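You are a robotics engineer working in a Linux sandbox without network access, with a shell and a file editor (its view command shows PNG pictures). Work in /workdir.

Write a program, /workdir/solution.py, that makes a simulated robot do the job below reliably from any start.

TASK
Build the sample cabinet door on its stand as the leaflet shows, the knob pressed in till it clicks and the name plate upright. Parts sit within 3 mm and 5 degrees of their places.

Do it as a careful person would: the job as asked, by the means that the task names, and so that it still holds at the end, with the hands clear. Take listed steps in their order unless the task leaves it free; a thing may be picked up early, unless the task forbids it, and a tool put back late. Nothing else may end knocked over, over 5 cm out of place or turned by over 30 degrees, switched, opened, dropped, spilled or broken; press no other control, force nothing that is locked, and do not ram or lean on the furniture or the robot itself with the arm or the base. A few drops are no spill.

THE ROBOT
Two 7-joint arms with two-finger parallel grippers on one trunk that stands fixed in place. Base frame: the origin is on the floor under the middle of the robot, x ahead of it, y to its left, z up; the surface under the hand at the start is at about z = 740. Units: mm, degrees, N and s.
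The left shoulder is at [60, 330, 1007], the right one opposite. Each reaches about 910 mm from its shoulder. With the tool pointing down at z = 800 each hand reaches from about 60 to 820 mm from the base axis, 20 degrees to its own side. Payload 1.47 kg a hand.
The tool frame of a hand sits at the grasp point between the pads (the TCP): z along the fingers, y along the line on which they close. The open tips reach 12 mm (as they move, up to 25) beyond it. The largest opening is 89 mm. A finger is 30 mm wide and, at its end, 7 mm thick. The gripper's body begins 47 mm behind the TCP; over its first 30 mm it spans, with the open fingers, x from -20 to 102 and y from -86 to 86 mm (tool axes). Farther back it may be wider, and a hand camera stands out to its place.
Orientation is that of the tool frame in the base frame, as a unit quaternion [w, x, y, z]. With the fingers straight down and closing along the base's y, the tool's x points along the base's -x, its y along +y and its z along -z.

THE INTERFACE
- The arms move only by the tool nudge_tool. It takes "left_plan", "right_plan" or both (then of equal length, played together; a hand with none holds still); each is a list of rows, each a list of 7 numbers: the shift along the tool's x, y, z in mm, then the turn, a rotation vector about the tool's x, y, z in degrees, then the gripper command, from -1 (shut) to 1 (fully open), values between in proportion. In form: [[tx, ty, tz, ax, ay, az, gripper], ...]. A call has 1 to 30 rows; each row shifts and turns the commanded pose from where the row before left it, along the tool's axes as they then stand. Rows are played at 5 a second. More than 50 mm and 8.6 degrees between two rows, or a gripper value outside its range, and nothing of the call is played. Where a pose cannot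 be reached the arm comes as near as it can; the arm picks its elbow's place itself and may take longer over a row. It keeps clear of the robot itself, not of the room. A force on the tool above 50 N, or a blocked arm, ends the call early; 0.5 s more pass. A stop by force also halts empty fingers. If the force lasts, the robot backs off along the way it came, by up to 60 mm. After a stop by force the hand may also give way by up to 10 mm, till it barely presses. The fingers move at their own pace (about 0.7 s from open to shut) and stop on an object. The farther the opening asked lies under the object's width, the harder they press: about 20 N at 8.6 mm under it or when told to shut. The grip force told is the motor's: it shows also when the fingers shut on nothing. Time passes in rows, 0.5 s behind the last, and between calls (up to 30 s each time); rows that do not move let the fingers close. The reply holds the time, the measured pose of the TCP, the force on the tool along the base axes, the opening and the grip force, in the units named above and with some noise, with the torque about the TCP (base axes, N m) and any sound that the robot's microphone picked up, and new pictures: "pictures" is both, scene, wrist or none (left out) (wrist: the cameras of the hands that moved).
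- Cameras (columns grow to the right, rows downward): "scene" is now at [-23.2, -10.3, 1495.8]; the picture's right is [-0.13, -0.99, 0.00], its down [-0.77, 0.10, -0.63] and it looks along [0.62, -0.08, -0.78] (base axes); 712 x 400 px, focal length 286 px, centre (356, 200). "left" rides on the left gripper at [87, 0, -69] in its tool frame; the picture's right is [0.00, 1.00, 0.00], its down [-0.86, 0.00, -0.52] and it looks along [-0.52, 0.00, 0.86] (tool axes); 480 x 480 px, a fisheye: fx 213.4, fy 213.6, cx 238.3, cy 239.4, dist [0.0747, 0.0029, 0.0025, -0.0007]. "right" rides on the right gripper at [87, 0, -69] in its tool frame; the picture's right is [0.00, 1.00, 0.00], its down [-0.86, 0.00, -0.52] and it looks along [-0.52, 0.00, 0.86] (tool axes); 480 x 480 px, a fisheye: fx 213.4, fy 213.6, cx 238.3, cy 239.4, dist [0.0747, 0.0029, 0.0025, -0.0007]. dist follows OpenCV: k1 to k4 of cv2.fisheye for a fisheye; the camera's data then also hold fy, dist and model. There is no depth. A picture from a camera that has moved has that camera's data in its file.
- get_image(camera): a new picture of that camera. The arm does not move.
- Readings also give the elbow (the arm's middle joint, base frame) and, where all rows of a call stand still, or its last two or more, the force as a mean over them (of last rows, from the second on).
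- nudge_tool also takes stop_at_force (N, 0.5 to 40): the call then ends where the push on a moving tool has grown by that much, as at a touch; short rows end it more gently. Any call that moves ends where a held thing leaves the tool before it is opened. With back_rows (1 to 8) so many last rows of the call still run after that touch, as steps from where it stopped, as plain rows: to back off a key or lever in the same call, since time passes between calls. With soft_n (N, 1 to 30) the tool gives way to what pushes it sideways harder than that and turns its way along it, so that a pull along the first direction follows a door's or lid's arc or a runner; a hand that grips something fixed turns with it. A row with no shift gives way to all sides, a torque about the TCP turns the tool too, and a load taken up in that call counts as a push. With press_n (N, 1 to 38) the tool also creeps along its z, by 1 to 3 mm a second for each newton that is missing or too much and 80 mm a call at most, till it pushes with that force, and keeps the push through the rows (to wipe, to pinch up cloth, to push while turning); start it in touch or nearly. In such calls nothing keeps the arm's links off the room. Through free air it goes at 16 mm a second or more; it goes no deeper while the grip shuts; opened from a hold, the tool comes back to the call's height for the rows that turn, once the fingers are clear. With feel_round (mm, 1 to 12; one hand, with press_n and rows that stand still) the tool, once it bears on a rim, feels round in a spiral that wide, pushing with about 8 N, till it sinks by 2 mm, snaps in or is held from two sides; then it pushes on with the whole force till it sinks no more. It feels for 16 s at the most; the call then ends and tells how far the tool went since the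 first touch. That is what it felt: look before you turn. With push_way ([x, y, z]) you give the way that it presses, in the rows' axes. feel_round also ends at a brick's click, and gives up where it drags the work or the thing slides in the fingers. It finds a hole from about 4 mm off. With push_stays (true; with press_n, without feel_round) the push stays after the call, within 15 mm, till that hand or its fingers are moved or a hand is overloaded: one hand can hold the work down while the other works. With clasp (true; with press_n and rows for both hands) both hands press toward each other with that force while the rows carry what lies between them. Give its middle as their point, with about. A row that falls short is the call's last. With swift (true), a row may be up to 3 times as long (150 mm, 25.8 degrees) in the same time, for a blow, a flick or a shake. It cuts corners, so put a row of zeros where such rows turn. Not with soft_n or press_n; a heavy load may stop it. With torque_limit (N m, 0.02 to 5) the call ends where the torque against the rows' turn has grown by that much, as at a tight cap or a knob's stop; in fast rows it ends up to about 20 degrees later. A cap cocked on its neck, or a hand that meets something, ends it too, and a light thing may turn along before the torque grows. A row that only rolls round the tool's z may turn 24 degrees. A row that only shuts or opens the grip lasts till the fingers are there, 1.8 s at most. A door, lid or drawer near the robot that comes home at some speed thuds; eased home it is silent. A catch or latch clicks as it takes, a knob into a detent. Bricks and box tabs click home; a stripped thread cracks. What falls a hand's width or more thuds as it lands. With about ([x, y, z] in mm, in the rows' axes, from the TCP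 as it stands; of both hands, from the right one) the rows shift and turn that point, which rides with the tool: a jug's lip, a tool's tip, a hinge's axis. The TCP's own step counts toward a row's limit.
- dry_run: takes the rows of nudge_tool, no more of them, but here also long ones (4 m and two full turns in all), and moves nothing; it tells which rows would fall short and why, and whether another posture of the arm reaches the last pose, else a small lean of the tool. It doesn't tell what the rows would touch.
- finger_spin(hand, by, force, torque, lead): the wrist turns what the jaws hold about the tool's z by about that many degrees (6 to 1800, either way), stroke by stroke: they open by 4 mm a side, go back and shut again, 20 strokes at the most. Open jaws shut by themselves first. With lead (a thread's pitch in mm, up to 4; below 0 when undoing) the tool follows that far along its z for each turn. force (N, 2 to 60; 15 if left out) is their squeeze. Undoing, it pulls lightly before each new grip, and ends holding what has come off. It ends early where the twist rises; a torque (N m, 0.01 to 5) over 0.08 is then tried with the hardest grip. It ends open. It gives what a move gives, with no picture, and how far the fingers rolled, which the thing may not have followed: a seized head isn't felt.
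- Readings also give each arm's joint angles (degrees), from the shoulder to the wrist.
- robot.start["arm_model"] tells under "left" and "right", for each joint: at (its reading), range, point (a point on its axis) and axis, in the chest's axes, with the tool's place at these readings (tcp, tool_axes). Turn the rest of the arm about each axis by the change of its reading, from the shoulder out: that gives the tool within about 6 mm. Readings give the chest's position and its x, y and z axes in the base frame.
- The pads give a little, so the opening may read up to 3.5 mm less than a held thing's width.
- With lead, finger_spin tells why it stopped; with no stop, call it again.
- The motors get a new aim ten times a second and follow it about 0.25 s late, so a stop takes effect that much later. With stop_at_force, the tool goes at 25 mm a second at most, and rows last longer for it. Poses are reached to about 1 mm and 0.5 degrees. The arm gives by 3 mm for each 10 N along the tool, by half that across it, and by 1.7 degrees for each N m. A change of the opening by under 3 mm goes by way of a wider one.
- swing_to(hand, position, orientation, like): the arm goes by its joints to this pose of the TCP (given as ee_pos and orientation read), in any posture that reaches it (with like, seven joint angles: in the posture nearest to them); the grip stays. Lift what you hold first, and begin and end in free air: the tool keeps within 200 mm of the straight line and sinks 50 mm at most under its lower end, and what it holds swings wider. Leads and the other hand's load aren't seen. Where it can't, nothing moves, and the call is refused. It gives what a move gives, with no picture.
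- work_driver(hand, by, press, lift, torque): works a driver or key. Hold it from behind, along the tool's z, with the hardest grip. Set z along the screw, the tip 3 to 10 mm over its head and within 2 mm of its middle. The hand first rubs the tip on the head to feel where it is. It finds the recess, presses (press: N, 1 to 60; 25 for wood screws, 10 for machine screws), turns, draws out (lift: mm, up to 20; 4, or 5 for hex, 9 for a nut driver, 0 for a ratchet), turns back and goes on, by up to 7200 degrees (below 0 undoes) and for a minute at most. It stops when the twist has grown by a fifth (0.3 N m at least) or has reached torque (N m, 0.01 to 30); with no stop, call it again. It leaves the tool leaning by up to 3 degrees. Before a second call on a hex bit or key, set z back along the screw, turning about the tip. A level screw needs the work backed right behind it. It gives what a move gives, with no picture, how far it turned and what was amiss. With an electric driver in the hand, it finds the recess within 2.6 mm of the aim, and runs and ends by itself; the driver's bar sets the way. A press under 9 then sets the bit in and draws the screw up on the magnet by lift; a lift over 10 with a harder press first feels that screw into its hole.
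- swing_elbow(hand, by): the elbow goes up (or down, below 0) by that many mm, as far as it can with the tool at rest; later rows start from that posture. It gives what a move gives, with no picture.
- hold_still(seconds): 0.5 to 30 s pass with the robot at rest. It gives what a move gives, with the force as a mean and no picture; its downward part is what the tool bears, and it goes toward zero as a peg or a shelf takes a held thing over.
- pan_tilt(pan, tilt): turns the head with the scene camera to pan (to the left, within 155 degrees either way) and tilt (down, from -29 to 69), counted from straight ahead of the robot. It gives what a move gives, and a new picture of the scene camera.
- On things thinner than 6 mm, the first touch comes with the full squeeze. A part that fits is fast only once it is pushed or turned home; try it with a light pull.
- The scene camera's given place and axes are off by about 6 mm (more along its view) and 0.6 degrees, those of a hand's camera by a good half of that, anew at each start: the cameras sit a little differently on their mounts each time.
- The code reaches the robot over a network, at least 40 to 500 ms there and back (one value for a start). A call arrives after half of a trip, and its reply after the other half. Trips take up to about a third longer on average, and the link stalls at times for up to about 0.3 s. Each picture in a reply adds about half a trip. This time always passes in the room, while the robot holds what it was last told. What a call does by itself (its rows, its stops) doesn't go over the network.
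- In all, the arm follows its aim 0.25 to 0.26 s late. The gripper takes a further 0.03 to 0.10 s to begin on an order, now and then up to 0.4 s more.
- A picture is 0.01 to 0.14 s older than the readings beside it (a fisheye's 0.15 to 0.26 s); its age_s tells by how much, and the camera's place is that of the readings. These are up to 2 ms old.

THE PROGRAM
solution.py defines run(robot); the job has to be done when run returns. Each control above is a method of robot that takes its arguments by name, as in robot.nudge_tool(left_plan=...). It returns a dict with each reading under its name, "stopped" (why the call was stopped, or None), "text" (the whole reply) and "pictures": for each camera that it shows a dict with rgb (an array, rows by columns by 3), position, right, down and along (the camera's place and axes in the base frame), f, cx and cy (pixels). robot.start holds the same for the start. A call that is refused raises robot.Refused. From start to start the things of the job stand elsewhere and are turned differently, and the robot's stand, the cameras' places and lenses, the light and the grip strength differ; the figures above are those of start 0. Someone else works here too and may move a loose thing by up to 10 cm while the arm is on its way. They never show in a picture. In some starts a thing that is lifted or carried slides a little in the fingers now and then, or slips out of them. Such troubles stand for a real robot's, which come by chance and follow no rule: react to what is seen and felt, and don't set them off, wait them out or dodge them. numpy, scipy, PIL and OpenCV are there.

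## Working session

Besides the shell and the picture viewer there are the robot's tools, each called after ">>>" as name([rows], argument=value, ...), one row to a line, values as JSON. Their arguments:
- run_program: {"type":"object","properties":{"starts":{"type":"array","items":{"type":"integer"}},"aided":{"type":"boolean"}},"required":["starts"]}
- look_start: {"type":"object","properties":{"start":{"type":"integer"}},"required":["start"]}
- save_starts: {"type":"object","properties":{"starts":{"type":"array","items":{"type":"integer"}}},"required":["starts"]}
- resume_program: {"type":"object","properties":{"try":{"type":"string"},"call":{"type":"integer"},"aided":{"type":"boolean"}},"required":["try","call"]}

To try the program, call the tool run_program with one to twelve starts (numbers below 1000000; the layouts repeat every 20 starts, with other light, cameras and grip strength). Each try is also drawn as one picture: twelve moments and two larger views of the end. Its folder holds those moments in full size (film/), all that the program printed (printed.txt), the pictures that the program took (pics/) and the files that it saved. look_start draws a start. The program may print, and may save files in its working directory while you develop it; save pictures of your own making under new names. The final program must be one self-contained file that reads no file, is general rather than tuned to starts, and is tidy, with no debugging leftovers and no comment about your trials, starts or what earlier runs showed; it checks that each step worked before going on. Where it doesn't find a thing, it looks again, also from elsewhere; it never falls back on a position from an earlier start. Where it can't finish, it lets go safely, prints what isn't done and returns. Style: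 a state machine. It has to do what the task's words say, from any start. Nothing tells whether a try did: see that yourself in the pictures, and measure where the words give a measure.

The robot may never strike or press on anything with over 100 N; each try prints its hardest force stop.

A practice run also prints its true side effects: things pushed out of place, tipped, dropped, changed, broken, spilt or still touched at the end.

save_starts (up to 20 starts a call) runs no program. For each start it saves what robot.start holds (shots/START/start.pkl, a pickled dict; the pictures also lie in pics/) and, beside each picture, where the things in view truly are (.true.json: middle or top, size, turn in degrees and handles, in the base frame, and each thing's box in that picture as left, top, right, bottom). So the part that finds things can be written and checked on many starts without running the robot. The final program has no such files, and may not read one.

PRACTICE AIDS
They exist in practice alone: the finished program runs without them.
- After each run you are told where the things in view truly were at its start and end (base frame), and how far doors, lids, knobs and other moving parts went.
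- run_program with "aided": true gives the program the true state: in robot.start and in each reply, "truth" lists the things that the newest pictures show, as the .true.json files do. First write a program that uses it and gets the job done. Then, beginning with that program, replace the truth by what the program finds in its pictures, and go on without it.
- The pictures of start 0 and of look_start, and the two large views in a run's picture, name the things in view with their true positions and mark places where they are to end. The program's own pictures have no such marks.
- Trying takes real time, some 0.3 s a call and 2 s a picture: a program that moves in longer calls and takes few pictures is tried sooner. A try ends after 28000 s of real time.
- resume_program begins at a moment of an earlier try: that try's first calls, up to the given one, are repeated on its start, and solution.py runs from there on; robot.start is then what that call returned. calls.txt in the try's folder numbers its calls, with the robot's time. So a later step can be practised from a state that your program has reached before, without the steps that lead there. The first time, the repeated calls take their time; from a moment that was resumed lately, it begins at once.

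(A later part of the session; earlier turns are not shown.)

View /workdir/v.png

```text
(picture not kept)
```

```bash
cd /workdir/dev; cat plan.py
```

```text
# ---------------------------------------------------------------- planning

# The table, the camera's mast and the feet of the two arms.
FIXTURES = solids(np.eye(4), [box(-300, 1200, -1500, 1500, TABLE - 100, TABLE), box(-300, 0, -80, 80, TABLE, 1600),
                              centred(130, 130, TABLE, 1000, 60, 330), centred(130, 130, TABLE, 1000, 60, -330)])[0]
# The space that things may fill before the bench has been seen.
UNSEEN = box(150, 1100, -900, 900, TABLE, TABLE + 250)
# The layer over the table in which the flat samples lie that are no part of the kit.
LITTER = solids(np.eye(4), box(0, 1200, -1500, 1500, TABLE, TABLE + 13.5))[0]
BACK_OFF, LIFT, HOVER = 60.0, 45.0, 25.0
APART = 140.0  # how far the hands keep from the part before and after a hand-over
STRIDE = vec(45, 45, 45, 45, 45, 45, 100)  # the most that each joint turns in one swing

# A way to hold a part: the tool's pose in the part's frame and the width between the pads.
Grasp = namedtuple('Grasp', 'hand G width cost')
# A pick: its cost, the opening with which the hand comes in, and its stretch.
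Pick = namedtuple('Pick', 'cost opening stretch')
# A stretch of straight moves: its cost, the posture to begin it in, and the tool's pose there.
Stretch = namedtuple('Stretch', 'cost q T')
# A pose for a part, with its way in, travel and slide as in a Step.
Goal = namedtuple('Goal', 'T way travel slide cost')
# How a held part gets to a goal, and how far short of it the hand lets go.
Delivery = namedtuple('Delivery', 'cost goal short stretch')
# All that one hand does with a part; relay is the other hand's plan if it takes the part over.
Plan = namedtuple('Plan', 'cost grasp pick delivery relay', defaults=[None])


def slack(width):
    """The opening with which the hand lets go of a thing of this width."""
    return min(WIDEST, width + 14)


def grasps(shape):
    """Each hand on each handle, coming from every side, either way round. A stile should not be seen end-on."""
    for handle in shape.handles:
        first = -X if handle.axis[2] else -Z
        for angle in range(0, 360, 5 if shape is PLATE else 15):
            z = rot(handle.axis, angle) @ first
            tcp = handle.point + z * (handle.beyond - tip_reach(handle.width))
            for side, hand in product((1, -1), HANDS):
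                G = tool_pose(tcp, z, side * np.cross(handle.axis, z))
                end_on = shape in (PLAIN, DRILLED) and norm(apply(G, CAMERA)[:2]) < 30
                yield Grasp(hand, G, handle.width, handle.cost + 5 * end_on)


def grasp_cost(grasp, barred):
    """A grasp is the less welcome, the more of its like have failed."""
    gaps = [(b.hand, *gap(grasp.G, b.G)) for b in barred]
    return grasp.cost + sum(4 * (hand == grasp.hand and angle < 20) + 3 * (mm < 5) for hand, mm, angle in gaps)


def joint_distance(a, b):
    return np.abs((a - b) * vec(1, 1, 1, 1, 0.6, 0.6, 0.4)).sum(-1)


def lean_cost(T):
    """Fingers that point down are liked best."""
    lean = np.degrees(np.arccos(np.clip(-T[2, 2], -1, 1)))
    return lean / 40 + (lean / 50) ** 2 if lean < 105 else np.inf


class Planner:
    """Finds grasps, postures and routes that keep hands, arms and loads clear of the things on the bench."""

    def __init__(self, chains, bench):
        self.chains, self.bench = chains, bench
        self.unknown = [UNSEEN]
        self.wary = False  # whether the fingers have met something near the part
        self.random = np.random.default_rng(0)

    def obstacles(self, *without):
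        """The fixtures, the space not known to be free, and all that no hand holds."""
        things = [b.solids({}) for b in self.bench.known(*without) if not b.hand]
        return np.vstack([FIXTURES, solids(np.eye(4), self.unknown)[0], *things])

    def stretch(self, hand, poses, obstacles, near):
        """The best posture at the first pose, not far from near, from which the arm can pass through them all."""
        chain, later = self.chains[hand], None
        for T in poses[::-1]:
            Q, cost = chain.postures(T)
            if later is not None and len(Q):
                allowed = 25 + gap(T, later[2])[0] / 5
                change = np.abs(Q[:, None] - later[0]).max(2)
                cost = cost + np.where(change < allowed, later[1] + change / 40, np.inf).min(1)
            Q, cost = Q[np.isfinite(cost)], cost[np.isfinite(cost)]
            if not len(Q):
                return None
            room = clearance(chain.forward(Q)[1][:, 2:], obstacles)
            if room.max() < 6:
                return None
            later = Q[room >= 6], (cost + (40 - room) / 20)[room >= 6], T
        cost = later[1] / len(poses) + (joint_distance(later[0], near) / 250) ** 2
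        return Stretch(cost.min(), later[0][cost.argmin()], poses[0])

    def pick(self, body, grasp):
        """The way in to this grasp and up with the body, if there is one."""
        T = body.T @ grasp.G
        if not np.isfinite(lean_cost(T)):
            return None
        everything = self.obstacles()
        way_in, way_up = sweep(T, -BACK_OFF * T[:3, 2]), sweep(T, LIFT * Z)
        shut = clearance(solids(way_up, hand_boxes(grasp.width)), self.obstacles(body)).min()
        if shut < 1.5:
            return None
        options, low = [], clearance(solids(T, finger_boxes(grasp.width)), LITTER)[0] < 0
        for spare, extra in ((26, 0), (16, 0.1), (8, 0.5))[2 if self.wary else int(low):]:
            opening = min(WIDEST, grasp.width + spare)
            room = min(shut, clearance(solids(way_in, hand_boxes(opening)), everything).min())
            if room >= 1.5:
                cost = max(0, 10 - room) / 4 + 3 * max(0, 3 - room) + extra + 6 * (low and self.wary)
                options.append((cost, opening))
            if room >= min(shut, 9):
                break
        easy = self.chains[grasp.hand].easy
        found = options and self.stretch(grasp.hand, [way_in[-1], T, way_up[-1]], everything, easy)
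        if not found:
            return None
        cramped = 20 - clearance(solids(way_in, WRIST), everything[1:], 20.0).min()
        return Pick(found.cost + min(options)[0] + cramped / 6, min(options)[1], found)

    def place(self, body, grasp, near, goal):
        """The delivery of a body, held so, to a goal."""
        T = goal.T @ grasp.G
        if not np.isfinite(lean_cost(T)):
            return None
        obstacles, boxes = self.obstacles(body), hand_boxes(slack(grasp.width))
        way_in = sweep(T, -(goal.travel + HOVER) * goal.way, 4.0)[::-1]
        free = np.minimum.accumulate(clearance(solids(way_in, boxes), obstacles)) >= 3
        if not free[0]:
            return None
        end = way_in[free][-1]
        short = gap(end, T)[0]
        if short > goal.slide + 0.01:
            return None
        way_out = sweep(end, -(BACK_OFF + max(0, goal.travel - short - 60)) * T[:3, 2])
        room = clearance(solids(np.vstack([way_in[free], way_out]), boxes), obstacles).min()
        found = room >= 2.5 and self.stretch(grasp.hand, [way_in[0], end, way_out[-1]], obstacles, near)
        if not found:
            return None
        cost = goal.cost + found.cost + lean_cost(T) + (max(0, 10 - room) / 4 if not short else short / 30 + 2)
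        mouth = apply(end @ inv(grasp.G), body.shape.middle) - goal.travel * goal.way
        seen = unhidden(apply(end, CAMERA), mouth[None], obstacles)[0] and in_picture(inv(grasp.G)[:3, 3])
        return Delivery(cost + 6 * (goal.travel and not seen), goal, short, found)

    def direct(self, body, goals, barred=(), patience=60):
        """The best plan in which one grasp takes a body to one of the goals, or None."""
        options = []
        for grasp in grasps(body.shape):
            cost = grasp_cost(grasp, barred) + lean_cost(body.T @ grasp.G)
            if np.isfinite(cost):
                options += [(cost + goal.cost + lean_cost(goal.T @ grasp.G), cost, grasp, goal) for goal in goals]
        best, picks = None, {}
        for least, cost, grasp, goal in sorted(options, key=lambda o: o[0]):
            if least + 1.0 >= (best.cost if best else np.inf) or patience <= 0:
                break
            if id(grasp) not in picks:
                picks[id(grasp)] = self.pick(body, grasp)
            pick = picks[id(grasp)]
            delivery = pick and self.place(body, grasp, pick.stretch.q, goal)
            if delivery:
                patience -= 1
                if not best or cost + pick.cost + delivery.cost < best.cost:
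                    best = Plan(cost + pick.cost + delivery.cost, grasp, pick, delivery)
        return best

    def lay_goals(self, body, spots):
        """Goals for a body on the roomiest of these spots of the table: a list for each way to set it down."""
        shape, others = body.shape, self.obstacles(body)[1:]
        dots = solids(np.array([pose((*spot, TABLE + 20)) for spot in spots]), centred(1, 1, 0, 1))
        rooms = clearance(dots, others, 130.0)
        goals = [[] for _ in shape.lays]
        for k in np.argsort(-rooms, kind='stable')[:3]:
            for R, some in zip(shape.lays, goals):
                for yaw in range(0, 360, 45):
                    T = flat_pose(*spots[k], 0, yaw) @ shape.resting(R)
                    if clearance(solids(T, shape.boxes), others)[0] > 25:
                        some += [Goal(T @ turn, -Z, 0, 15, (130 - rooms[k]) / 50) for turn in shape.turns]
        return goals

    def by_table(self, body, goals, spots, barred):
        """The best plan that lays a body down so that a second grasp can take it to the goals."""
        start, stops = body.T, []
        for some in filter(None, self.lay_goals(body, spots)):
            body.T = some[0].T
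            onward = self.direct(body, goals, patience=5)
            body.T = start
            if onward or (body.shape is KNOB and abs(some[0].T[2, :3] @ start[2, :3]) < 0.9):
                stops += [goal._replace(cost=goal.cost + (onward.cost if onward else 30)) for goal in some]
        return self.direct(body, stops, barred)

    def by_hand(self, body, goals, barred):
        """The best plan in which one hand picks a body up and holds it out, and the other takes it on to the goals."""
        givers, takers, found = [], [], []
        for grasp in grasps(body.shape):
            pick = lean_cost(body.T @ grasp.G) < 2.2 and self.pick(body, grasp)
            givers += [(grasp_cost(grasp, barred) + pick.cost, grasp, pick)] if pick else []
            for goal in (g for g in goals if lean_cost(g.T @ grasp.G) < 1.5):
                delivery = self.place(body, grasp, self.chains[grasp.hand].easy, goal)
                takers += [(grasp_cost(grasp, barred) + delivery.cost, grasp, delivery)] if delivery else []
        pairs = [(a[0] + b[0], *a[1:], *b[1:]) for a, b in product(givers, takers) if a[1].hand != b[1].hand]
        for cost, first, pick, second, delivery in sorted(pairs, key=lambda pair: pair[0]):
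            room = min(clearance(solids(sweep(a.G, -APART * a.G[:3, 2], 15), hand_boxes(slack(a.width))),
                                 solids(b.G, hand_boxes(b.width))[0]).min()
                       for a, b in ((first, second), (second, first)))
            meeting = room > 4 and self.meeting(body, first, second)
            if meeting:
                extra, goal, holding, coming = meeting
                cost += 3 + extra + max(0, 16 - room) / 3
                relay = Plan(cost, second, Pick(0, slack(second.width), coming), delivery)
                found.append(Plan(cost, first, pick, Delivery(0, goal, 0, holding), relay))
            if len(found) == 10:
                break
        return min(found, key=lambda plan: plan.cost, default=None)

    def meeting(self, body, first, second):
        """The best pose in the air for a body held with both these grasps, as cost, goal and both hands' stretches."""
        giver, taker = self.chains[first.hand], self.chains[second.hand]
        toward = (first.G[:3, 2] - second.G[:3, 2]) * giver.side
        frame = tool_pose(np.zeros(3), -Y, X) @ inv(tool_pose(body.shape.middle, toward, first.G[:3, 1]))
        obstacles, found = self.obstacles(body), []
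        for point, yaw, roll in product(((360, 0, 950), (420, 0, 1120)), (0, -30, 30), range(0, 360, 30)):
            M = pose(point, rot(Z, yaw) @ rot(Y, roll)) @ frame
            ways = [sweep(T, -APART * T[:3, 2], 80) for T in (M @ first.G, M @ second.G)]
            hands = [solids(way, hand_boxes(WIDEST)) for way in ways]
            if max(way[0][2, 2] for way in ways) > 0.3 or clearance(np.vstack(hands), obstacles).min() < 25:
                continue
            holding = self.stretch(first.hand, ways[0], np.vstack([obstacles, *hands[1]]), giver.easy)
            arm = holding and np.vstack([obstacles, *hands[0], grown(giver.forward(holding.q)[1][0], 30)])
            coming = holding and self.stretch(second.hand, ways[1][::-1], arm, taker.easy)
            if coming:
                found.append((holding.cost + coming.cost, Goal(M, -Z, 0, 0, 0), holding, coming))
        return min(found, key=lambda meeting: meeting[0], default=None)

    def route(self, hand, start, end, boxes, load, obstacles):
        """Postures that lead from start to end by straight joint moves, or None."""
        chain = self.chains[hand]

        def room(Q):
            tools, links = chain.forward(Q)
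            parts = [links[:, 2:], solids(tools, boxes)] + ([solids(tools @ load.T, load.shape.boxes)] if load else [])
            return clearance(np.hstack(parts), obstacles, 25.0), tools[:, :3, 3]

        ends, places = room([start, end])

        def free(Q):
            have, at = room(Q)
            need = np.minimum(ends - 1, 0.7 * ends) + 0.08 * norm(at[:, None] - places)
            return have >= np.minimum(need.min(1), 22)

        nodes, barred, passed = [start, end], set(), set()
        for noise in (0, 0, 0, 12, 25, 40):
            Q = np.array(nodes)
            length = joint_distance(Q[:, None], Q) + 25
            for i, j in barred:
                length[i, j] = length[j, i] = 0
            for _ in range(150):
                before = dijkstra(length, indices=1, return_predecessors=True)[1]
                if before[0] < 0:
                    break
                path = [0]
                while path[-1] != 1:
                    path.append(before[path[-1]])
                for i, j in set(zip(path, path[1:])) - passed:
                    if not free(np.linspace(Q[i], Q[j], int(np.abs(Q[i] - Q[j]).max() / 1.5) + 3)).all():
                        barred.add((i, j))
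                        length[i, j] = length[j, i] = 0
                        break
                    passed.add((i, j))
                else:
                    return Q[path]
            more = self.waypoints(chain, start, end, noise)
            nodes += list(more[free(more)])
        return None

    def waypoints(self, chain, start, end, noise):
        """Random postures above and beside the straight way from start to end."""
        found = []
        for t in np.clip(self.random.uniform(-0.4, 1.4, 24), 0, 1):
            q = start + t * (end - start)
            offset = self.random.normal(0, 70, 3) * self.random.uniform(0, 2) + Z * self.random.uniform(0, 200)
            Q, cost = chain.postures(shifted(chain.forward(q)[0][0], offset))
            if len(Q):
                q = Q[(np.abs(Q - q).max(1) + 3 * cost).argmin()]
            found.append(q + self.random.normal(0, 1, 7) * noise)
        return np.clip(found, chain.limits[:, 0] + 6, chain.limits[:, 1] - 6)
```

```bash
cd /workdir/dev; cat shapes.py; sed -n 1,50p kin.py
```

```text
# ---------------------------------------------------------------- the kit

TABLE = 740.0

# Colours as logarithms against the table's: brightness, red over blue, green over both. Middles, then spreads.
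BROWN, WOOD, PAINT, BLACK, BRASS, BARE = range(6)
TONES = np.array([[(-0.25, 0.62, -0.035), (0.35, 0.14, 0.025)], [(0.05, 0.73, 0.04), (0.35, 0.12, 0.02)],
                  [(0.65, 0.36, 0.0), (0.4, 0.11, 0.025)], [(-1.8, 0.15, 0.0), (0.8, 0.4, 0.1)],
                  [(0.0, 1.5, 0.2), (0.8, 0.55, 0.15)], [(-0.1, 0.03, 0.0), (0.4, 0.12, 0.03)]], np.float32)

# Where a thing may be gripped: the point between the pads, the axis they close on, the
# width there, how far the tips go past that point, and how unwelcome that grip is.
Handle = namedtuple('Handle', 'point axis width beyond cost')


def outline(b, z):
    """The four edges of a box at height z."""
    c = [(b[0, 0], b[0, 1], z), (b[1, 0], b[0, 1], z), (b[1, 0], b[1, 1], z), (b[0, 0], b[1, 1], z)]
    return [(c[i], c[(i + 1) % 4]) for i in range(4)]


def rim(sx, sy, z, x=0.0, y=0.0):
    return outline(centred(sx, sy, z, z, x, y), z)


def posts(b):
    """The four upright edges of a box."""
    return [(a, (a[0], a[1], b[1, 2])) for a, _ in outline(b, b[0, 2])]


def wire(b):
    return outline(b, b[0, 2]) + outline(b, b[1, 2]) + posts(b)


def ring(radius, z, sides=12):
    c = [(radius * np.cos(a), radius * np.sin(a), z) for a in np.arange(sides + 1) * 2 * np.pi / sides]
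    return list(zip(c, c[1:]))


def dents(points, aside):
    """Places that show darker than the surface on both sides of them."""
    return [[vec(*p), p - aside, p + aside] for p in points]


def tilts(axis, *angles):
    return [rot(axis, a) for a in angles]


class Shape:
    """A thing in its own frame.

    tones, boxes: what it is made of. lines: the edges that show. turns: the motions that leave it
    the same. rests: the ways it can lie on the table, of which the first `usual` are the likely ones.
    lays: the ways to set it down, where they are not the rests. marks: its grooves, holes or lettering, as dents.
    """

    def __init__(self, tones, boxes, lines, handles=(), turns=(), rests=(np.eye(3),), usual=1, lays=None, marks=()):
        self.tones, self.boxes, self.lines = tones, np.array(boxes), np.array(lines, float)
        self.handles, self.turns, self.rests, self.usual = handles, [np.eye(4), *turns], rests, usual
        self.lays, self.marks, samples = lays or rests, np.array(marks), []
        for a, b in self.lines:
            length = norm(b - a)
            n, inset = int(np.sqrt(length) * 3), min(0.3, 1.2 / length)
            points = a + np.linspace(inset, 1 - inset, n)[:, None] * (b - a)
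            samples.append(np.column_stack([points, np.tile(np.r_[unit(b - a), length / n], (n, 1))]))
        samples = np.vstack(samples)
        self.points, self.ways, self.spacing = samples[:, :3], samples[:, 3:6], samples[:, 6]
        self.corners = np.vstack([corners(b) for b in self.boxes])
        self.middle = (self.corners.min(0) + self.corners.max(0)) / 2
        self.radius = norm(self.corners - self.middle).max()

    def resting(self, R):
        """The pose, turned by R, in which the shape rests on the table with its middle over the origin."""
        x, y, _ = R @ self.middle
        return pose((-x, -y, TABLE - (self.corners @ R[2]).min()), R)

    def joined(self, other, seat):
        """This shape with another one set squarely into it."""
        boxes = [*self.boxes, *np.sort(apply(seat, other.boxes), axis=1)]
        return Shape(self.tones + other.tones, boxes, [*self.lines, *apply(seat, other.lines)])


def stile_shape(side, holes, turns):
    """A stile with its groove on this side along x."""
    b = centred(38, 19, 0, 212)
    lines = wire(b) + [((19 * side, y, 0), (19 * side, y, 212)) for y in (-3.2, 3.2)]
    marks = dents([(19 * side, 0, z) for z in range(16, 200, 36)], 6.3 * Y)
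    for hole in holes:
        lines += list(apply(hole, np.array(rim(7.5, 7.5, 0))))
        marks += 3 * dents(apply(hole, np.array([0 * Z, -19 * Z])), 8 * Z)
    handles = [Handle(vec(0, 0, z), axis, width, beyond, cost + extra)
               for z, cost in ((187, 0), (150, 1), (106, 1), (25, 3))
               for axis, width, beyond, extra in ((Y, 19, 12, 0), (X, 38, 5, 1.5), (Y, 19, -1, 4))]
    lying = tilts(X, 90, 270) + tilts(Y, 90, 270)
    return Shape([PAINT], [b], lines, handles, turns, tilts(X, 0, 180) + lying, lays=lying, marks=marks)


HALF_TURN = pose(R=rot(Z, 180))
MORTISE, SLOT, HOLE = 76.0, -42.0, pose((4.5, -9.5, 167.5), rot(X, 90))
STAND = Shape([BROWN], [centred(240, 130, 0, 32)],
              rim(240, 130, 32) + rim(240, 130, 0.2) + rim(70.4, 4.4, 32, 0, SLOT)
              + rim(38, 19, 32, -MORTISE, 10) + rim(38, 19, 32, MORTISE, 10))
PLAIN = stile_shape(1, [], [pivot(106 * Z, X, 180)])
DRILLED = stile_shape(-1, [HOLE], [])
RAIL = Shape([PAINT, WOOD], [centred(114, 19, 0, 38), centred(130, 6, 0, 29)],
             wire(centred(114, 19, 0, 38)) + [((-57, y, 38), (57, y, 38)) for y in (-3.2, 3.2)],
             [Handle(vec(x, 0, z), Y, 19, 3, abs(x) / 15 + 4 * (z != 19))
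              for x in (0, -20, 20, -38, 38) for z in (19, 7, 31)]
             + [Handle(vec(x, 0, 19), Z, 38, 4, 3) for x in (0, -42, 42)],
             [HALF_TURN], tilts(X, 0, 180, 90), usual=2, marks=dents([(x, 0, 38) for x in range(-45, 46, 18)], 6.3 * Y))
PANEL = Shape([PAINT], [centred(130, 6, 0, 132)], wire(centred(130, 6, 0, 132)),
              [Handle(vec(x, 0, 117), Y, 6, 13, abs(x) / 20) for x in (0, -25, 25)], [HALF_TURN], tilts(X, 90))
CROWN = Shape([PAINT] * 2, [centred(217, 45, 16, 23), centred(200, 28, 0, 16)], rim(217, 45, 23),
              [Handle(vec(x, 0, 18), Y, 45, beyond, abs(x) / 20 + cost)
               for x in (0, -35, 35) for beyond, cost in ((11, 0), (3, 3))], [HALF_TURN])
PLATE = Shape([BRASS], [centred(70, 4, 0, 50)], wire(centred(70, 4, 0, 50)),
              [Handle(41 * Z, X, 70, 10, 0), Handle(8 * Z, X, 70, 0.3, 3)], rests=tilts(X, 90),
              marks=dents([(x, y, 40.5) for x in range(-27, 28, 3) for y in (-2, 2)], 6 * Z))
KNOB = Shape([BLACK] * 3, [centred(25, 25, 28.3, 36.7), centred(11, 11, 10, 11.6), centred(6.4, 6.4, 0.5, 28)],
             wire(centred(24.8, 24.8, 28.4, 36.6)) + rim(6.4, 6.4, 0.6) + posts(centred(6.4, 6.4, 0.6, 10))
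             + ring(7.4, 10.8) + [(a, (a[0], a[1], 28)) for a, _ in ring(4.5, 12, 4)],
             [Handle(z * Z, axis, 26, beyond, cost)
              for axis in (X, Y) for z, beyond, cost in ((34, 8, 0), (31, 2.5, 2))]
             + [Handle(33 * Z + out * np.cross(axis, Z), axis, 26, 3, abs(out) / 3)
                for axis in (X, Y) for out in (-9, -5, 5, 9)],
             [pose(R=R) for R in tilts(Z, 90, 180, 270)], tilts(X, 0, 180, 73, 90), usual=4, lays=tilts(X, 73, 112, 0))
STILE_HOLDER = Shape([WOOD], [centred(130, 170, 0, 30)], rim(130, 170, 30))
PANEL_HOLDER = Shape([WOOD], [centred(148, 130, 0, 28)], rim(148, 130, 28))
LEAFLET = Shape([PAINT], [box(-212, 212, 0, 12, 0, 300)],
                [e for e in wire(box(-210, 210, 0, 0, 0, 297)) if e[0] != e[1]], rests=tilts(X, -27))

# The things by name, and for those that come in a holder, that holder and their places in it.
KIT = {'stand': STAND, 'stile holder': STILE_HOLDER, 'panel holder': PANEL_HOLDER, 'leaflet': LEAFLET,
       'crown': CROWN, 'lower rail': RAIL, 'upper rail': RAIL, 'knob': KNOB,
       'plain stile': PLAIN, 'drilled stile': DRILLED, 'panel': PANEL, 'name plate': PLATE}
PACKED = {'plain stile': ('stile holder', (33, 58, 8)), 'drilled stile': ('stile holder', (-33, 5, 8)),
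          'panel': ('panel holder', (0, 35, 8)), 'name plate': ('panel holder', (0, -40, 8))}

# One joint: the part, its seat in the stand's frame (x to the viewer's right, y to the back), the way
# it goes in, how far it goes from first contact, and how much of that it may slide by itself.
Step = namedtuple('Step', 'part seat way travel slide')

STEPS = [Step('plain stile', pose((-MORTISE, 10, 10)), -Z, 22, 0),
         Step('drilled stile', pose((MORTISE, 10, 10)), -Z, 22, 0),
         Step('lower rail', pose((0, 10, 32)), -Z, 190, 130),
         Step('panel', pose((0, 10, 61)), -Z, 161, 0),
         Step('upper rail', pose((0, 10, 222), rot(X, 180)), -Z, 38, 0),
         Step('crown', pose((0, 10, 214)), -Z, 8, 0),
         Step('knob', pose((MORTISE, 10, 10)) @ HOLE @ pose(-10 * Z), Y, 10, 0),
         Step('name plate', pose((0, SLOT, 10)), -Z, 22, 0)]


class Body:
    """A shape at a pose: in the base frame, or in the frame of the hand that holds it; None while unknown.

    It may sit in another body, its base. Each fit to pictures sets how much of its
    edges was in sight (seen) and how much of that was found there (found).
    """

    def __init__(self, shape, T=None, hand=None):
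        self.shape, self.T, self.hand = shape, T, hand
        self.base, self.seat = None, None
        self.seen, self.found = 0.0, 0.0

    @property
    def support(self):
        return self.found / (self.seen + 2)

    @property
    def evidence(self):
        return self.found - 0.4 * self.seen

    @property
    def middle(self):
        return apply(self.T, self.shape.middle)

    def placed(self, tools):
        return tools[self.hand] @ self.T if self.hand else self.T

    def solids(self, tools):
        return solids(self.placed(tools), self.shape.boxes)[0]


# ---------------------------------------------------------------- hand and arm

HANDS = ('left', 'right')
WIDEST = 89.0
CAMERA = vec(87, 0, -69)
WRIST = box(-38, 38, -56, 56, -160, -77)
HAND_BOXES = [box(-22, 30, -53, 53, -80, -47), WRIST, box(20, 108, -22, 22, -105, -47),
              box(20, 80, -12, 12, -135, -100), box(-60, -36, -22, 22, -125, -77), box(-42, 42, -42, 42, -195, -160)]


def tip_reach(opening):
    """How far the finger tips reach beyond the TCP."""
    return np.sqrt(55.0 ** 2 - (opening / 2 - 8.9) ** 2) - 30.0


def in_picture(point):
    """Whether a point in the tool frame shows in the hand camera's picture."""
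    way = unit(point - CAMERA)
    return way @ (-0.52, 0, 0.86) > 0.5 and way @ (-0.86, 0, -0.52) < 0.55


def finger_boxes(opening):
    """Pads, ribs and links of both fingers, in the tool frame."""
    w, t = opening / 2, tip_reach(opening)
    one = [box(-15, 15, w, w + 7, t - 38, t),
           box(-9, 9, w, w + 11.5, t - 38, t - 4), box(-8, 8, w, w + 15, t - 38, t - 12),
           box(-20, 20, w + 1, w + 23, t - 52, t - 33), box(-20, 20, w * 0.7, w + 42, -60, t - 46)]
    return one + [np.sort(b * (1, -1, 1), axis=0) for b in one]


def hand_boxes(opening):
    return finger_boxes(opening) + HAND_BOXES


class Chain:
    """One arm's joints and links. Its model is kept as it stands with all joints at zero."""

    def __init__(self, model, chest):
        self.limits = np.array(model['range'], float)
        M, points, axes = chest, [], []
        for at, point, axis in zip(model['at'], np.array(model['point']), unit(np.array(model['axis']))):
            points.append(apply(M, point))
            axes.append(M[:3, :3] @ axis)
            M = M @ pivot(point, axis, -at)
        self.points, self.axes = np.array(points), np.array(axes)
        self.tool = M @ pose(model['tcp'], np.array(model['tool_axes']).T)
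        self.side = np.sign(self.points[0, 1])
        self.easy = vec(*model['at'][:6], 0)
        shoulder, elbow, wrist = self.points[[0, 3, 4]]
        self.links = {2: [shoulder + box(-60, 60, -60, 60, -60, 230), elbow + box(-90, 60, -95, 95, -70, 60)],
```

```bash
cd /workdir/dev; cat t2.py; cat find.py
```

```text
from dv import *
from lay import things
def world(s):
    d=pickle.load(open(f'/workdir/shots/{s}/start.pkl','rb'))
    chest=pose(d['chest position'],np.array(d['chest axes']).T); chains={h:Chain(d['arm_model'][h],chest) for h in HANDS}
    tb=true_bodies(things(s)); B=Bench()
    if 'stand' not in tb: return None
    for k,b in tb.items(): B[k].T=b.T
    S=B['stand'].T
    if B['leaflet'].T is None: B['leaflet'].T=flat_pose(max(760,S[0,3]+200),S[1,3]-50,740,-90)@pose((0,-80,0),rot(X,-27))
    P=Planner(chains,B); P.unknown=[]
    return B,P
def lean(T): return round(np.degrees(np.arccos(-T[2,2]*.99999)))
def desc(b,p):
    g=p.grasp; return '%s%d/%d %.1f l%d/%d%s'%(g.hand[0],g.width,p.pick.opening,p.cost,lean(b.T@g.G),lean(p.delivery.goal.T@g.G),' s%d'%p.delivery.short if p.delivery.short else '')
if __name__=='__main__':
  only=os.environ.get('ONLY','knob,name').split(',')
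  for s in map(int,sys.argv[1:]):
    w=world(s)
    if not w: print(s,'no stand'); continue
    B,P=w; S=B['stand'].T; out=[]; spots=[vec(330,150),vec(300,-250)]
    G=lambda st:[Goal(S@st.seat@u,S[:3,:3]@st.way,st.travel,st.slide,0) for u in B[st.part].shape.turns]
    b=B['knob']
    if b.T is not None and 'knob' in only:
        keep={st.part:B[st.part].T for st in STEPS[:6]}
        for st in STEPS[:6]: B[st.part].T=S@st.seat
        p=P.direct(b,G(STEPS[6]),patience=20)
        for k,T in keep.items(): B[k].T=T
        if not p or p.cost>=AWKWARD:
            q=P.by_table(b,G(STEPS[6]),spots,[])
            out.append('EARLY(%s) %s'%(p and round(p.cost,1),desc(b,q) if q else 'NONE'))
            if q: b.T=q.delivery.goal.T
    spots+=[B[k].middle[:2] for k in ('crown','lower rail','upper rail') if B[k].T is not None]
    for st in STEPS:
        b=B[st.part]; t=time.time()
        if b.T is None or not any(o in st.part for o in only): b.T=S@st.seat; continue
        goals=G(st); o=st.part[:5]
        for n in range(3):
            p=P.direct(b,goals)
            if p and p.cost<=AWKWARD: break
            q=P.by_table(b,goals,spots,[])
            if not q or (p and p.cost<q.cost): break
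            o+=' via[%s up%.1f]'%(desc(b,q),q.delivery.goal.T[2,2]); b.T=q.delivery.goal.T
        out.append(o+' '+(desc(b,p) if p else 'NONE')+('(%.0fs)'%(time.time()-t) if time.time()-t>8 else ''))
        b.T=S@st.seat
    print(s,' | '.join(out),flush=True)
# ---------------------------------------------------------------- finding things

BINS = 12


def open_sight(view, bodies):
    """A mask of the pixels that show neither the robot nor these bodies."""
    h, w = view.image.shape[:2]
    mask = view.inside(np.dstack(np.meshgrid(np.arange(w), np.arange(h))).astype(float)).astype(np.uint8)
    lattice = np.array(np.meshgrid(*[np.linspace(-1, 1, 5)] * 3)).reshape(3, -1).T
    for s in np.vstack([grown(view.blocks, 2.0)] + [b.solids(view.tools) for b in bodies]):
        C = apply(inv(view.T), s[0] + (lattice * s[4]) @ s[1:4])
        C = C[C[:, 2] > 0.2 * norm(C)]
        if len(C) > 2:
            cv2.fillConvexPoly(mask, cv2.convexHull(view.pixel(C).round().astype(np.int32)), 0)
    return mask


def tone(picture):
    r, g, b = np.moveaxis(np.log(picture + 6), -1, 0)
    return np.stack([(r + g + b) / 3, r - b, g - (r + b) / 2], -1)


def tone_match(tones, middle, spread):
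    return 1 / (1 + (np.maximum(np.abs(tones - middle) / spread - 0.7, 0) ** 2).sum(-1)) ** 2


def table_tone(view):
    """The table's colour in this picture: that of the bluer half of what shows of its middle."""
    P = np.dstack(np.meshgrid(np.arange(220, 740, 8.0), np.arange(-550, 350, 8.0), TABLE)).reshape(-1, 3)
    P = P[view.visible(P)]
    if len(P) < 50:
        return vec(4.5, -0.5, 0.0)
    tones = tone(view.sample(view.project(P)[None])[0])
    return np.median(tones[tones[:, 1] < np.percentile(tones[:, 1], 10) + 0.2], axis=0)


def template(shape, rest, spacing):
    """What shows of a resting shape from above: points on its edges, their ways, points on its faces, their tones."""
    def along(length, fewest, most):
        n = int(np.clip(length / spacing, fewest, most))
        return (np.arange(n) + 0.5) / n

    edges, faces = [], []
    for a, b in apply(rest, shape.lines):
        if abs(unit(b - a)[2]) < 0.93:
            edges += [np.r_[a + t * (b - a), unit(b - a)] for t in along(norm(b - a), 2, 10)]
    for (low, high), colour in zip(shape.boxes, shape.tones):
        for k in np.nonzero(np.abs(rest[2, :3]) > 0.25)[0]:
            shares = [0.1 + 0.8 * along(size, 1, 5) for size in high - low]
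            shares[k] = [float(rest[2, k] > 0)]
            grid = np.reshape(np.meshgrid(*shares), (3, -1)).T
            faces += [np.r_[apply(rest, low + t * (high - low)), colour] for t in grid]
    blocks = grown(solids(rest, shape.boxes)[0], 0.4)
    edges, faces = (rows[unhidden(Z * 1e5, rows[:, :3] + Z * 2, blocks)] for rows in map(np.array, (edges, faces)))
    return edges[:, :3], edges[:, 3:], faces[:, :3], faces[:, 3].astype(int)


class TopView:
    """Pictures laid onto level planes over a patch of the table, to search them for shapes."""

    def __init__(self, views, x, y, cell, hidden=(), blur=0):
        self.views, self.cell, self.blur = views, cell, blur
        self.xs, self.ys = np.arange(*x, cell), np.arange(*y, cell)
        self.masks = [open_sight(v, hidden) for v in views]
        self.tables = [table_tone(v).astype(np.float32) for v in views]
        self.layers = {}

    def layer(self, z):
        """At height z: how plainly an edge runs through each place (by direction, then in any), and each tone fits."""
        if z in self.layers:
            return self.layers[z]
        P = np.dstack(np.meshgrid(self.xs, self.ys, z, indexing='ij'))
        count = np.full(P.shape[:2], 0.02, np.float32)
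        total = count * np.float32([0.35] * (BINS + 1) + [0.5] * len(TONES))[:, None, None]
        for view, mask, table in zip(self.views, self.masks, self.tables):
            C = apply(inv(view.T), P)
            uv = cv2.resize(view.pixel(C).astype(np.float32), None, fx=2, fy=2)
            shown = cv2.erode(view.sample(uv, mask), np.ones((7, 7), np.uint8))[::2, ::2] * (C[..., 2] > 0)
            weight = (shown * 500.0 * max(view.T[2, 3] - z, 0) / (C * C).sum(2)).astype(np.float32)
            picture = tone(cv2.resize(view.sample(uv), P.shape[1::-1], interpolation=cv2.INTER_AREA)) - table
            gx, gy = (cv2.Sobel(picture[..., :2], -1, *order) / 4 for order in ((0, 1), (1, 0)))
            xx, yy, xy = (gx * gx).sum(2), (gy * gy).sum(2), (gx * gy).sum(2)
            strength = np.clip((np.sqrt(xx + yy) - 0.06) / 0.2, 0, 1)
            for k, a in enumerate(np.arange(BINS + 1, dtype=np.float32) * 2 * np.pi / BINS):
                match = (np.cos(a) * (yy - xx) - np.sin(a) * 2 * xy) / (xx + yy + 1e-6)
                edge = strength * np.clip((match - 0.55) / 0.3, 0, 1) if k < BINS else strength * 0.7
                total[k] += cv2.dilate(edge, np.ones((2 * self.blur + 1,) * 2, np.uint8)) * weight
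            for k, (middle, spread) in enumerate(TONES):
                total[BINS + 1 + k] += weight * tone_match(picture, middle, spread)
            count += weight
        self.layers[z] = total / count
        return self.layers[z]

    def mean(self, P, channels, i, j):
        """The mean of the layers' channels under the points P, moved to each of the places i, j."""
        total = 0
        for (x, y, z), k in zip(P, channels):
            rows = np.clip(i + round(x / self.cell), 0, len(self.xs) - 1)
            columns = np.clip(j + round(y / self.cell), 0, len(self.ys) - 1)
            total = total + self.layer(4 * round(z / 4))[k].take(rows * len(self.ys) + columns)
        return total / len(P)

    def search(self, shape, rest, yaws, n=3):
        """The n best places of a shape that rests so, turned by one of these angles, as (score, pose)."""
        edges, ways, faces, tones = template(shape, rest, 2.5 * self.cell)
        best, turn = np.zeros((2, len(self.xs), len(self.ys)))
        i, j = np.indices(best.shape).reshape(2, -1)
        near = np.argsort(norm(faces[:, :2]))[:5]
        likely = self.mean(faces[near], BINS + 1 + tones[near], i, j).reshape(best.shape)
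        keep = np.argsort(-ndimage.maximum_filter(likely, 3).ravel())[:20000]
        i, j = i[keep], j[keep]
        for yaw in yaws:
            R = rot(Z, yaw)
            bins = np.round((np.arctan2(ways[:, 1], ways[:, 0]) + np.radians(yaw)) / np.pi * BINS).astype(int) % BINS
            score = self.mean(edges @ R.T, np.where(np.abs(ways[:, 2]) > 0.4, BINS, bins), i, j)
            score *= 0.25 + 0.75 * self.mean(faces @ R.T, BINS + 1 + tones, i, j)
            better = score > best[i, j]
            best[i[better], j[better]], turn[i[better], j[better]] = score[better], yaw
        smooth = best + 0.1 * cv2.blur(best, (5, 5))
        i, j = np.nonzero(smooth == ndimage.maximum_filter(smooth, 7))
        return [(best[i[k], j[k]], flat_pose(self.xs[i[k]], self.ys[j[k]], 0, turn[i[k], j[k]]) @ rest)
                for k in np.argsort(-smooth[i, j])[:n]]


def surroundings(body, views, others):
    """The top view of the patch within which someone may have moved a body."""
    radius = body.shape.radius
    return TopView(views, *(body.middle[:2, None] + vec(-1, 1) * (115 + radius)), min(2.5, radius / 15), others)


def bare_spots(views):
    """The places before the robot round which the pictures show nothing but table, nearest the middle first."""
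    top = TopView(views, (180, 560), (-520, 380), 5)
    bare = np.pad(top.layer(TABLE)[BINS + 1 + BARE] > 0.6, 1)
    room = ndimage.distance_transform_edt(bare)[1:-1, 1:-1] * top.cell
    spots = [vec(top.xs[i], top.ys[j]) for i, j in np.argwhere(room > 60) if i % 8 == j % 8 == 0]
    return sorted(spots, key=lambda spot: norm(spot - (380, 0)))


def locate(shape, top, others, rests, yaws=(0, 360), mounts=()):
    """The body of this shape that best explains the pictures of a top view, or None. These mounts may yet be off."""
    steps = int((yaws[1] - yaws[0]) / min(15, np.degrees(1.5 * top.cell / shape.radius))) + 2
    hits = [hit for rest in rests for hit in top.search(shape, rest, np.linspace(*yaws, steps))]
    hits.sort(key=lambda hit: -hit[0])
    best, most, given = None, 0.0, np.array(mounts)
    for score, T in hits[:8]:
        if score < max(0.3, 0.6 * hits[0][0]):
            break
        for turn in (0, 180) if yaws[1] - yaws[0] > 180 else (0,):
            body = Body(shape, pivot(apply(T, shape.middle), Z, turn) @ T)
            fit([(body, top.views, table_moves(body))], others, (7, 4, 2), mounts)
            for mount, before in zip(mounts, given):
                mount[:] = before
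            crowded = any(clearance(body.solids({})[None], b.solids(top.views[0].tools))[0] < -6 for b in others)
            if body.evidence * score > most and not crowded:
                best, most = body, body.evidence * score
    return best


def filled_with(colour, views, P, others):
    """For each of these points, how well all pictures agree that something of this colour is there."""
    total, count = 0.0, 0.7
    for view in views:
        shown = view.visible(P, others)
        match = tone_match(tone(view.image) - table_tone(view), *(TONES[colour] * [[1], [1.4]]))
        telling = np.maximum(open_sight(view, [b for b in others if b.shape.tones[0] == colour]), 1 - match)
        match, telling = np.moveaxis(view.sample(view.project(P), np.dstack([match, telling])), -1, 0)
        total, count = total + shown * telling * match, count + shown * telling
    return (total / count) ** 2


def blobs(size, colour, views, near, others, random):
    """The poses, best first, at which a block of this size covers a lump of this colour and stands out from the air."""
    cell, low = 5.0, vec(near[0] - 250, near[1] - 250, TABLE)
    P = low + cell * np.moveaxis(np.indices((100, 100, 56)), 0, -1)
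    volume = filled_with(colour, views, P, others)
    lattice = np.array(list(product(*[(np.arange(n) + 0.5) / n - 0.5 for n in np.ceil(size / 22).astype(int)])))
    inner = lattice * size
    outer = np.vstack([inner[np.abs(inner[:, k] - end) < 1] + (np.sign(way) * (size[k] / 2 + 12) - end) * axis
                       for k, axis in enumerate(np.eye(3)) for way, end in ((-1, inner[0, k]), (1, inner[-1, k]))])
    weights = np.r_[np.full(len(inner), 1 / len(inner)), np.full(len(outer), -0.7 / len(outer))]

    def worth(middles, turns):
        places = (middles[:, None] + np.vstack([inner, outer]) @ back(turns.as_matrix()) - low) / cell
        return ndimage.map_coordinates(volume, places.T, order=1).T @ weights

    odds = volume.ravel() ** 3 + 1e-9
    middles, turns = random.choice(P.reshape(-1, 3), 40000, p=odds / odds.sum()), Rotation.random(40000, random)
    best = np.argsort(-worth(middles, turns))[:300]
    middles, turns = middles[best], turns[best]
    scores, across = worth(middles, turns), np.hypot(np.roll(size, 1), np.roll(size, 2))
    for spread in np.linspace(1, 0.15, 150):
        moved = middles + turns.apply(random.normal(0, spread, (300, 3)) * (4 + size / 12))
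        spun = turns * Rotation.from_rotvec(random.normal(0, spread, (300, 3)) * 12 / across)
        new = worth(moved, spun)
        better = new > scores
        middles[better], turns[better], scores[better] = moved[better], spun[better], new[better]
    found = []
    for k in np.argsort(-scores):
        if all(norm(middles[k] - T[:3, 3]) > 25 for _, T in found):
            found.append((scores[k], pose(middles[k], turns[k].as_matrix())))
    return found


def locate_leaning(shape, views, near, others):
    """The best body of this shape near a point, in any pose: it may have fallen and lean on others."""
    size, random = np.ptp(shape.boxes[0], axis=0), np.random.default_rng(len(views))
    axes, length = np.eye(3)[np.argsort(-size)], size.max()
    frame = pose(R=axes * np.linalg.det(axes)) @ pose(-shape.boxes[0].mean(0))
    hits = blobs(axes @ size, shape.tones[0], views, near, others, random)[:4]
    log('   blobs', [(round(w, 2), T[:3, 3].round(), T[:3, 0].round(2)) for w, T in hits])
    ground = np.vstack([FIXTURES] + [b.solids(views[0].tools) for b in others])
    flips = [pose(R=rot(axis, 180)) for axis in (0 * X, X, Y, Z)]

    def trial(share, T):
        body = Body(shape, T @ frame)
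        fit([(body, views, moves(body.T, (6, 6, 6), (6, 6, 6), body.middle))], others, (7, 4, 2))
        return share * body.evidence / (1 + (clearance(body.solids({})[None], ground)[0] / 12) ** 2), share, body

    pool = [trial(share, T @ pose(R=rot(X, roll))) for share, T in hits for roll in range(0, 360, 45)]
    for k in range(100):
        pool.sort(key=lambda entry: -entry[0])
        spread = random.normal(0, 1 - k / 130, (2, 3))
        change = pose(spread[0] * (length / 12, 3, 3), rot(spread[1] * (20, 3, 2))) @ flips[k % 4]
        _, share, body = pool[random.integers(5 - k // 20)]
        pool.append(trial(share, body.T @ inv(frame) @ change))
    log('   pool', [round(w[0]) for w in pool[:6]])
    return max(pool, key=lambda entry: entry[0])[2]


def rightly_turned(body, views, others):
    """Of the poses in which a body's main block looks the same, the one in which its marks show dark."""
    def worth(T):
        P, total = apply(T, body.shape.marks), 0
        for view in views:
            uv = view.project(P)
            shown = view.visible(P, [body, *others]).all(1) * np.clip(norm(uv[:, 1] - uv[:, 2]) / 8, 0, 1) ** 2
            level = np.log(view.sample(uv).mean(-1) + 6)
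            total += shown @ (np.clip(level[:, 1:].min(1) - level[:, 0], 0, 0.2) - 0.06)
        return total

    poses = [body.T @ pivot(body.shape.boxes[0].mean(0), axis, 180) for axis in (0 * X, X, Y, Z)]
    log('   marks', vec(*map(worth, poses)) * 10)
    return max(poses, key=lambda T: worth(T) + 0.1 * (T is poses[0]))


class Bench(dict):
    """The things on the bench by name, and what the pictures tell of their places."""

    def __init__(self):
        super().__init__({name: Body(shape) for name, shape in KIT.items()})
        for name, (holder, place) in PACKED.items():
            self[name].base, self[name].seat = self[holder], pose(place)

    def known(self, *without):
        return [b for b in self.values() if b.T is not None and b not in without]

    def family(self, body):
        """The base that a body sits in, or the body itself, and then all that sits in that."""
        root = body.base or body
        return [root] + [b for b in self.values() if b.base is root]

    def whole(self, body):
        """A body's family as one new body."""
        root, *riders = self.family(body)
        shape = root.shape
        for rider in riders:
            shape = shape.joined(rider.shape, rider.seat)
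        return Body(shape, root.T)

    def put(self, body, T):
        """Sets the pose of a body's family; None forgets it."""
        root, *riders = self.family(body)
        root.T = T
        for rider in riders:
            rider.T = None if T is None else T @ rider.seat

    def find(self, body, views, anyhow=False, mounts=(), fell=None):
        """Searches for a body's family: near its place if it has one, else round the point where it fell or all over.

        anyhow: also in unlikely rests. True if it was found.
        """
        whole, others = self.whole(body), self.known(*self.family(body))
        shape = whole.shape
        cell, blur = (4, 1) if shape.radius > 100 else (2.5, 0)
        if whole.T is not None:
            top = surroundings(whole, views, others)
        elif fell is not None:
            top = TopView(views, *(fell[:2, None] + vec(-300, 300)), cell, others, blur)
        elif shape is LEAFLET:
            top = TopView(views[:1], (550, 1080), (-520, 350), 6, others, blur=1)
        else:
            top = TopView(views, (150, 900), (-720, 480), cell, others, blur)
        height = 0 if whole.T is None else apply(whole.T, shape.corners)[:, 2].min() - TABLE
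        rests = [shape.resting(R) for R in shape.rests[:None if anyhow else shape.usual]]
        rests = [shifted(rest, height * Z) for rest in rests] if height > 8 else rests
        found = locate(shape, top, others, rests, (-130, -50) if shape is LEAFLET else (0, 360), mounts)
        if anyhow and whole.T is None and body.shape.handles:
            rival = locate_leaning(shape, views, (top.xs.mean(), top.ys.mean()), others)
            log('  leaning', found and (found.support, found.evidence), rival and (rival.support, rival.evidence))
            found = rival if not found or rival.evidence > 1.2 * found.evidence + 3 else found
        self.last = found  #dev
        if found and found.support > 0.42:
            self.put(body, rightly_turned(found, views, others) if len(shape.marks) else found.T)
            return True
        return False

    def follow(self, body, views):
        """Brings the place of a body's family up to date, also if it was moved. False if it is not to be seen."""
        whole, others = self.whole(body), self.known(*self.family(body))
        rest = shifted(whole.T, -whole.middle * (1, 1, 0))
        rival = locate(whole.shape, surroundings(whole, views, others), others, [rest], (-50, 50))
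        fit([(whole, views, table_moves(whole, 3, 2))], others)
        if rival and rival.support > 0.5 and rival.evidence > 1.15 * whole.evidence + 2:
            whole = rival
        if whole.support > 0.33:
            self.put(body, whole.T)
        self.last = whole  #dev
        return whole.support > 0.33

    def in_hand(self, part, anchor, views, width):
        """Fits a held part from where it was known to lie. True if it has plainly slid or swivelled since."""
        others, down = self.known(part), -views[0].tools[part.hand][2, :3]
        pads = pose((0, 0, tip_reach(width) - 10), rot(Y, np.degrees(np.arctan2(down[0], down[2]))))
        stay = Body(part.shape, anchor, part.hand)
        fit([(stay, views, moves(inv(pads) @ anchor, (0.8, 0.4, 0.8), (0.5, 0.6, 0.5), np.zeros(3)))], others, (3, 2))
        best, most = stay, 1.04 * stay.found + 1
        for slide in (2, 7, 13, 19, 25, 31):
            for turn in (0, -5, 5, -11, 11, -18, 18):
                start = pose(slide * Z, rot(Y, turn)) @ inv(pads) @ anchor
                trial = Body(part.shape, pads @ start, part.hand)
                fit([(trial, views, moves(start, (1.2, 0.4, 2.5), (0.5, 3, 0.5), np.zeros(3)))], others, (6, 3, 2))
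                distance, angle = gap(inv(anchor) @ pads, inv(trial.T) @ pads)
                worth = trial.found * min(1, stay.seen / max(trial.seen, 1)) - 0.3 * (distance + angle)
                if worth > most:
                    best, most = trial, worth
        D = inv(pads) @ best.T @ inv(anchor) @ pads  #dev
        log('  held', D[:3, 3], rotvec(D[:3, :3]), best.support, stay.found, best.found, 'SLID' * (best is not stay))
        part.T = best.T
        return best is not stay

    def in_fingers(self, part, anchor, view):
        """The same for a small part. The picture tells its place across the line of sight; a slide goes downward."""
        sight, trials = tool_pose(part.middle, part.middle - CAMERA, X), []
        for aside in (0, -4, 4):
            trial = Body(part.shape, shifted(part.T, aside * sight[:3, 0]), part.hand)
            fit([(trial, [view], moves(inv(sight) @ part.T, (2, 0.3, 0), (0, 0, 0)))], self.known(part), (7, 4, 3))
            trials.append((trial.found - 1.2 * gap(trial.T, part.T)[0], trial))
        best = max(trials, key=lambda t: t[0])[1]
        log('  held', (best.T - part.T)[:3, 3], best.support, [round(t.found) for _, t in trials])
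        if best.support < 0.45 or best.found < 15:
            return False
        down = unit(-view.tools[part.hand][2, :3] * (1, 0, 1))
        aside, share = (best.T - anchor)[:3, 3] @ sight[:3, 0], down @ sight[:3, 0]
        slid = abs(share) > 0.45 and aside * np.sign(share) > 2.2
        part.T = shifted(anchor, down * aside / share) if slid else best.T
        log('  sag', aside, share, 'SLID' * int(slid))
        return slid

    def sits(self, part, base, seat, views):
        """Whether the pictures show a part in this seat of a base. If so, it joins that family."""
        whole, trial, middle = self.whole(base), Body(part.shape, base.T @ seat), pose(part.shape.middle)
        jobs = [(whole, views, table_moves(whole, 2, 1)),
                (trial, views, moves(trial.T, (2, 2, 2), (1, 1, 1), trial.middle))]
        fit(jobs, self.known(part, *self.family(base)), (4, 3, 2))
        distance, angle = gap(whole.T @ seat @ middle, trial.T @ middle)
        log('   sits', distance, angle, trial.support, trial.seen)
        if trial.support > 0.45 and distance < 4.5 and angle < 5:
            part.T, part.base, part.seat = base.T @ seat, base, seat
        return part.base is base

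    def calibrate(self, views, mounts):
        """Fits the cameras' mounts and the things' places to all these pictures at once."""
        roots = [b for b in self.known(self['leaflet'], self['knob']) if not b.base and not b.hand]
        wholes = [self.whole(b) for b in roots]
        others = self.known(*[member for b in roots for member in self.family(b)])
        fit([(w, views, table_moves(w)) for w in wholes], others, (8, 5, 3, 2), mounts)
        for root, whole in zip(roots, wholes):
            self.put(root, whole.T)
```

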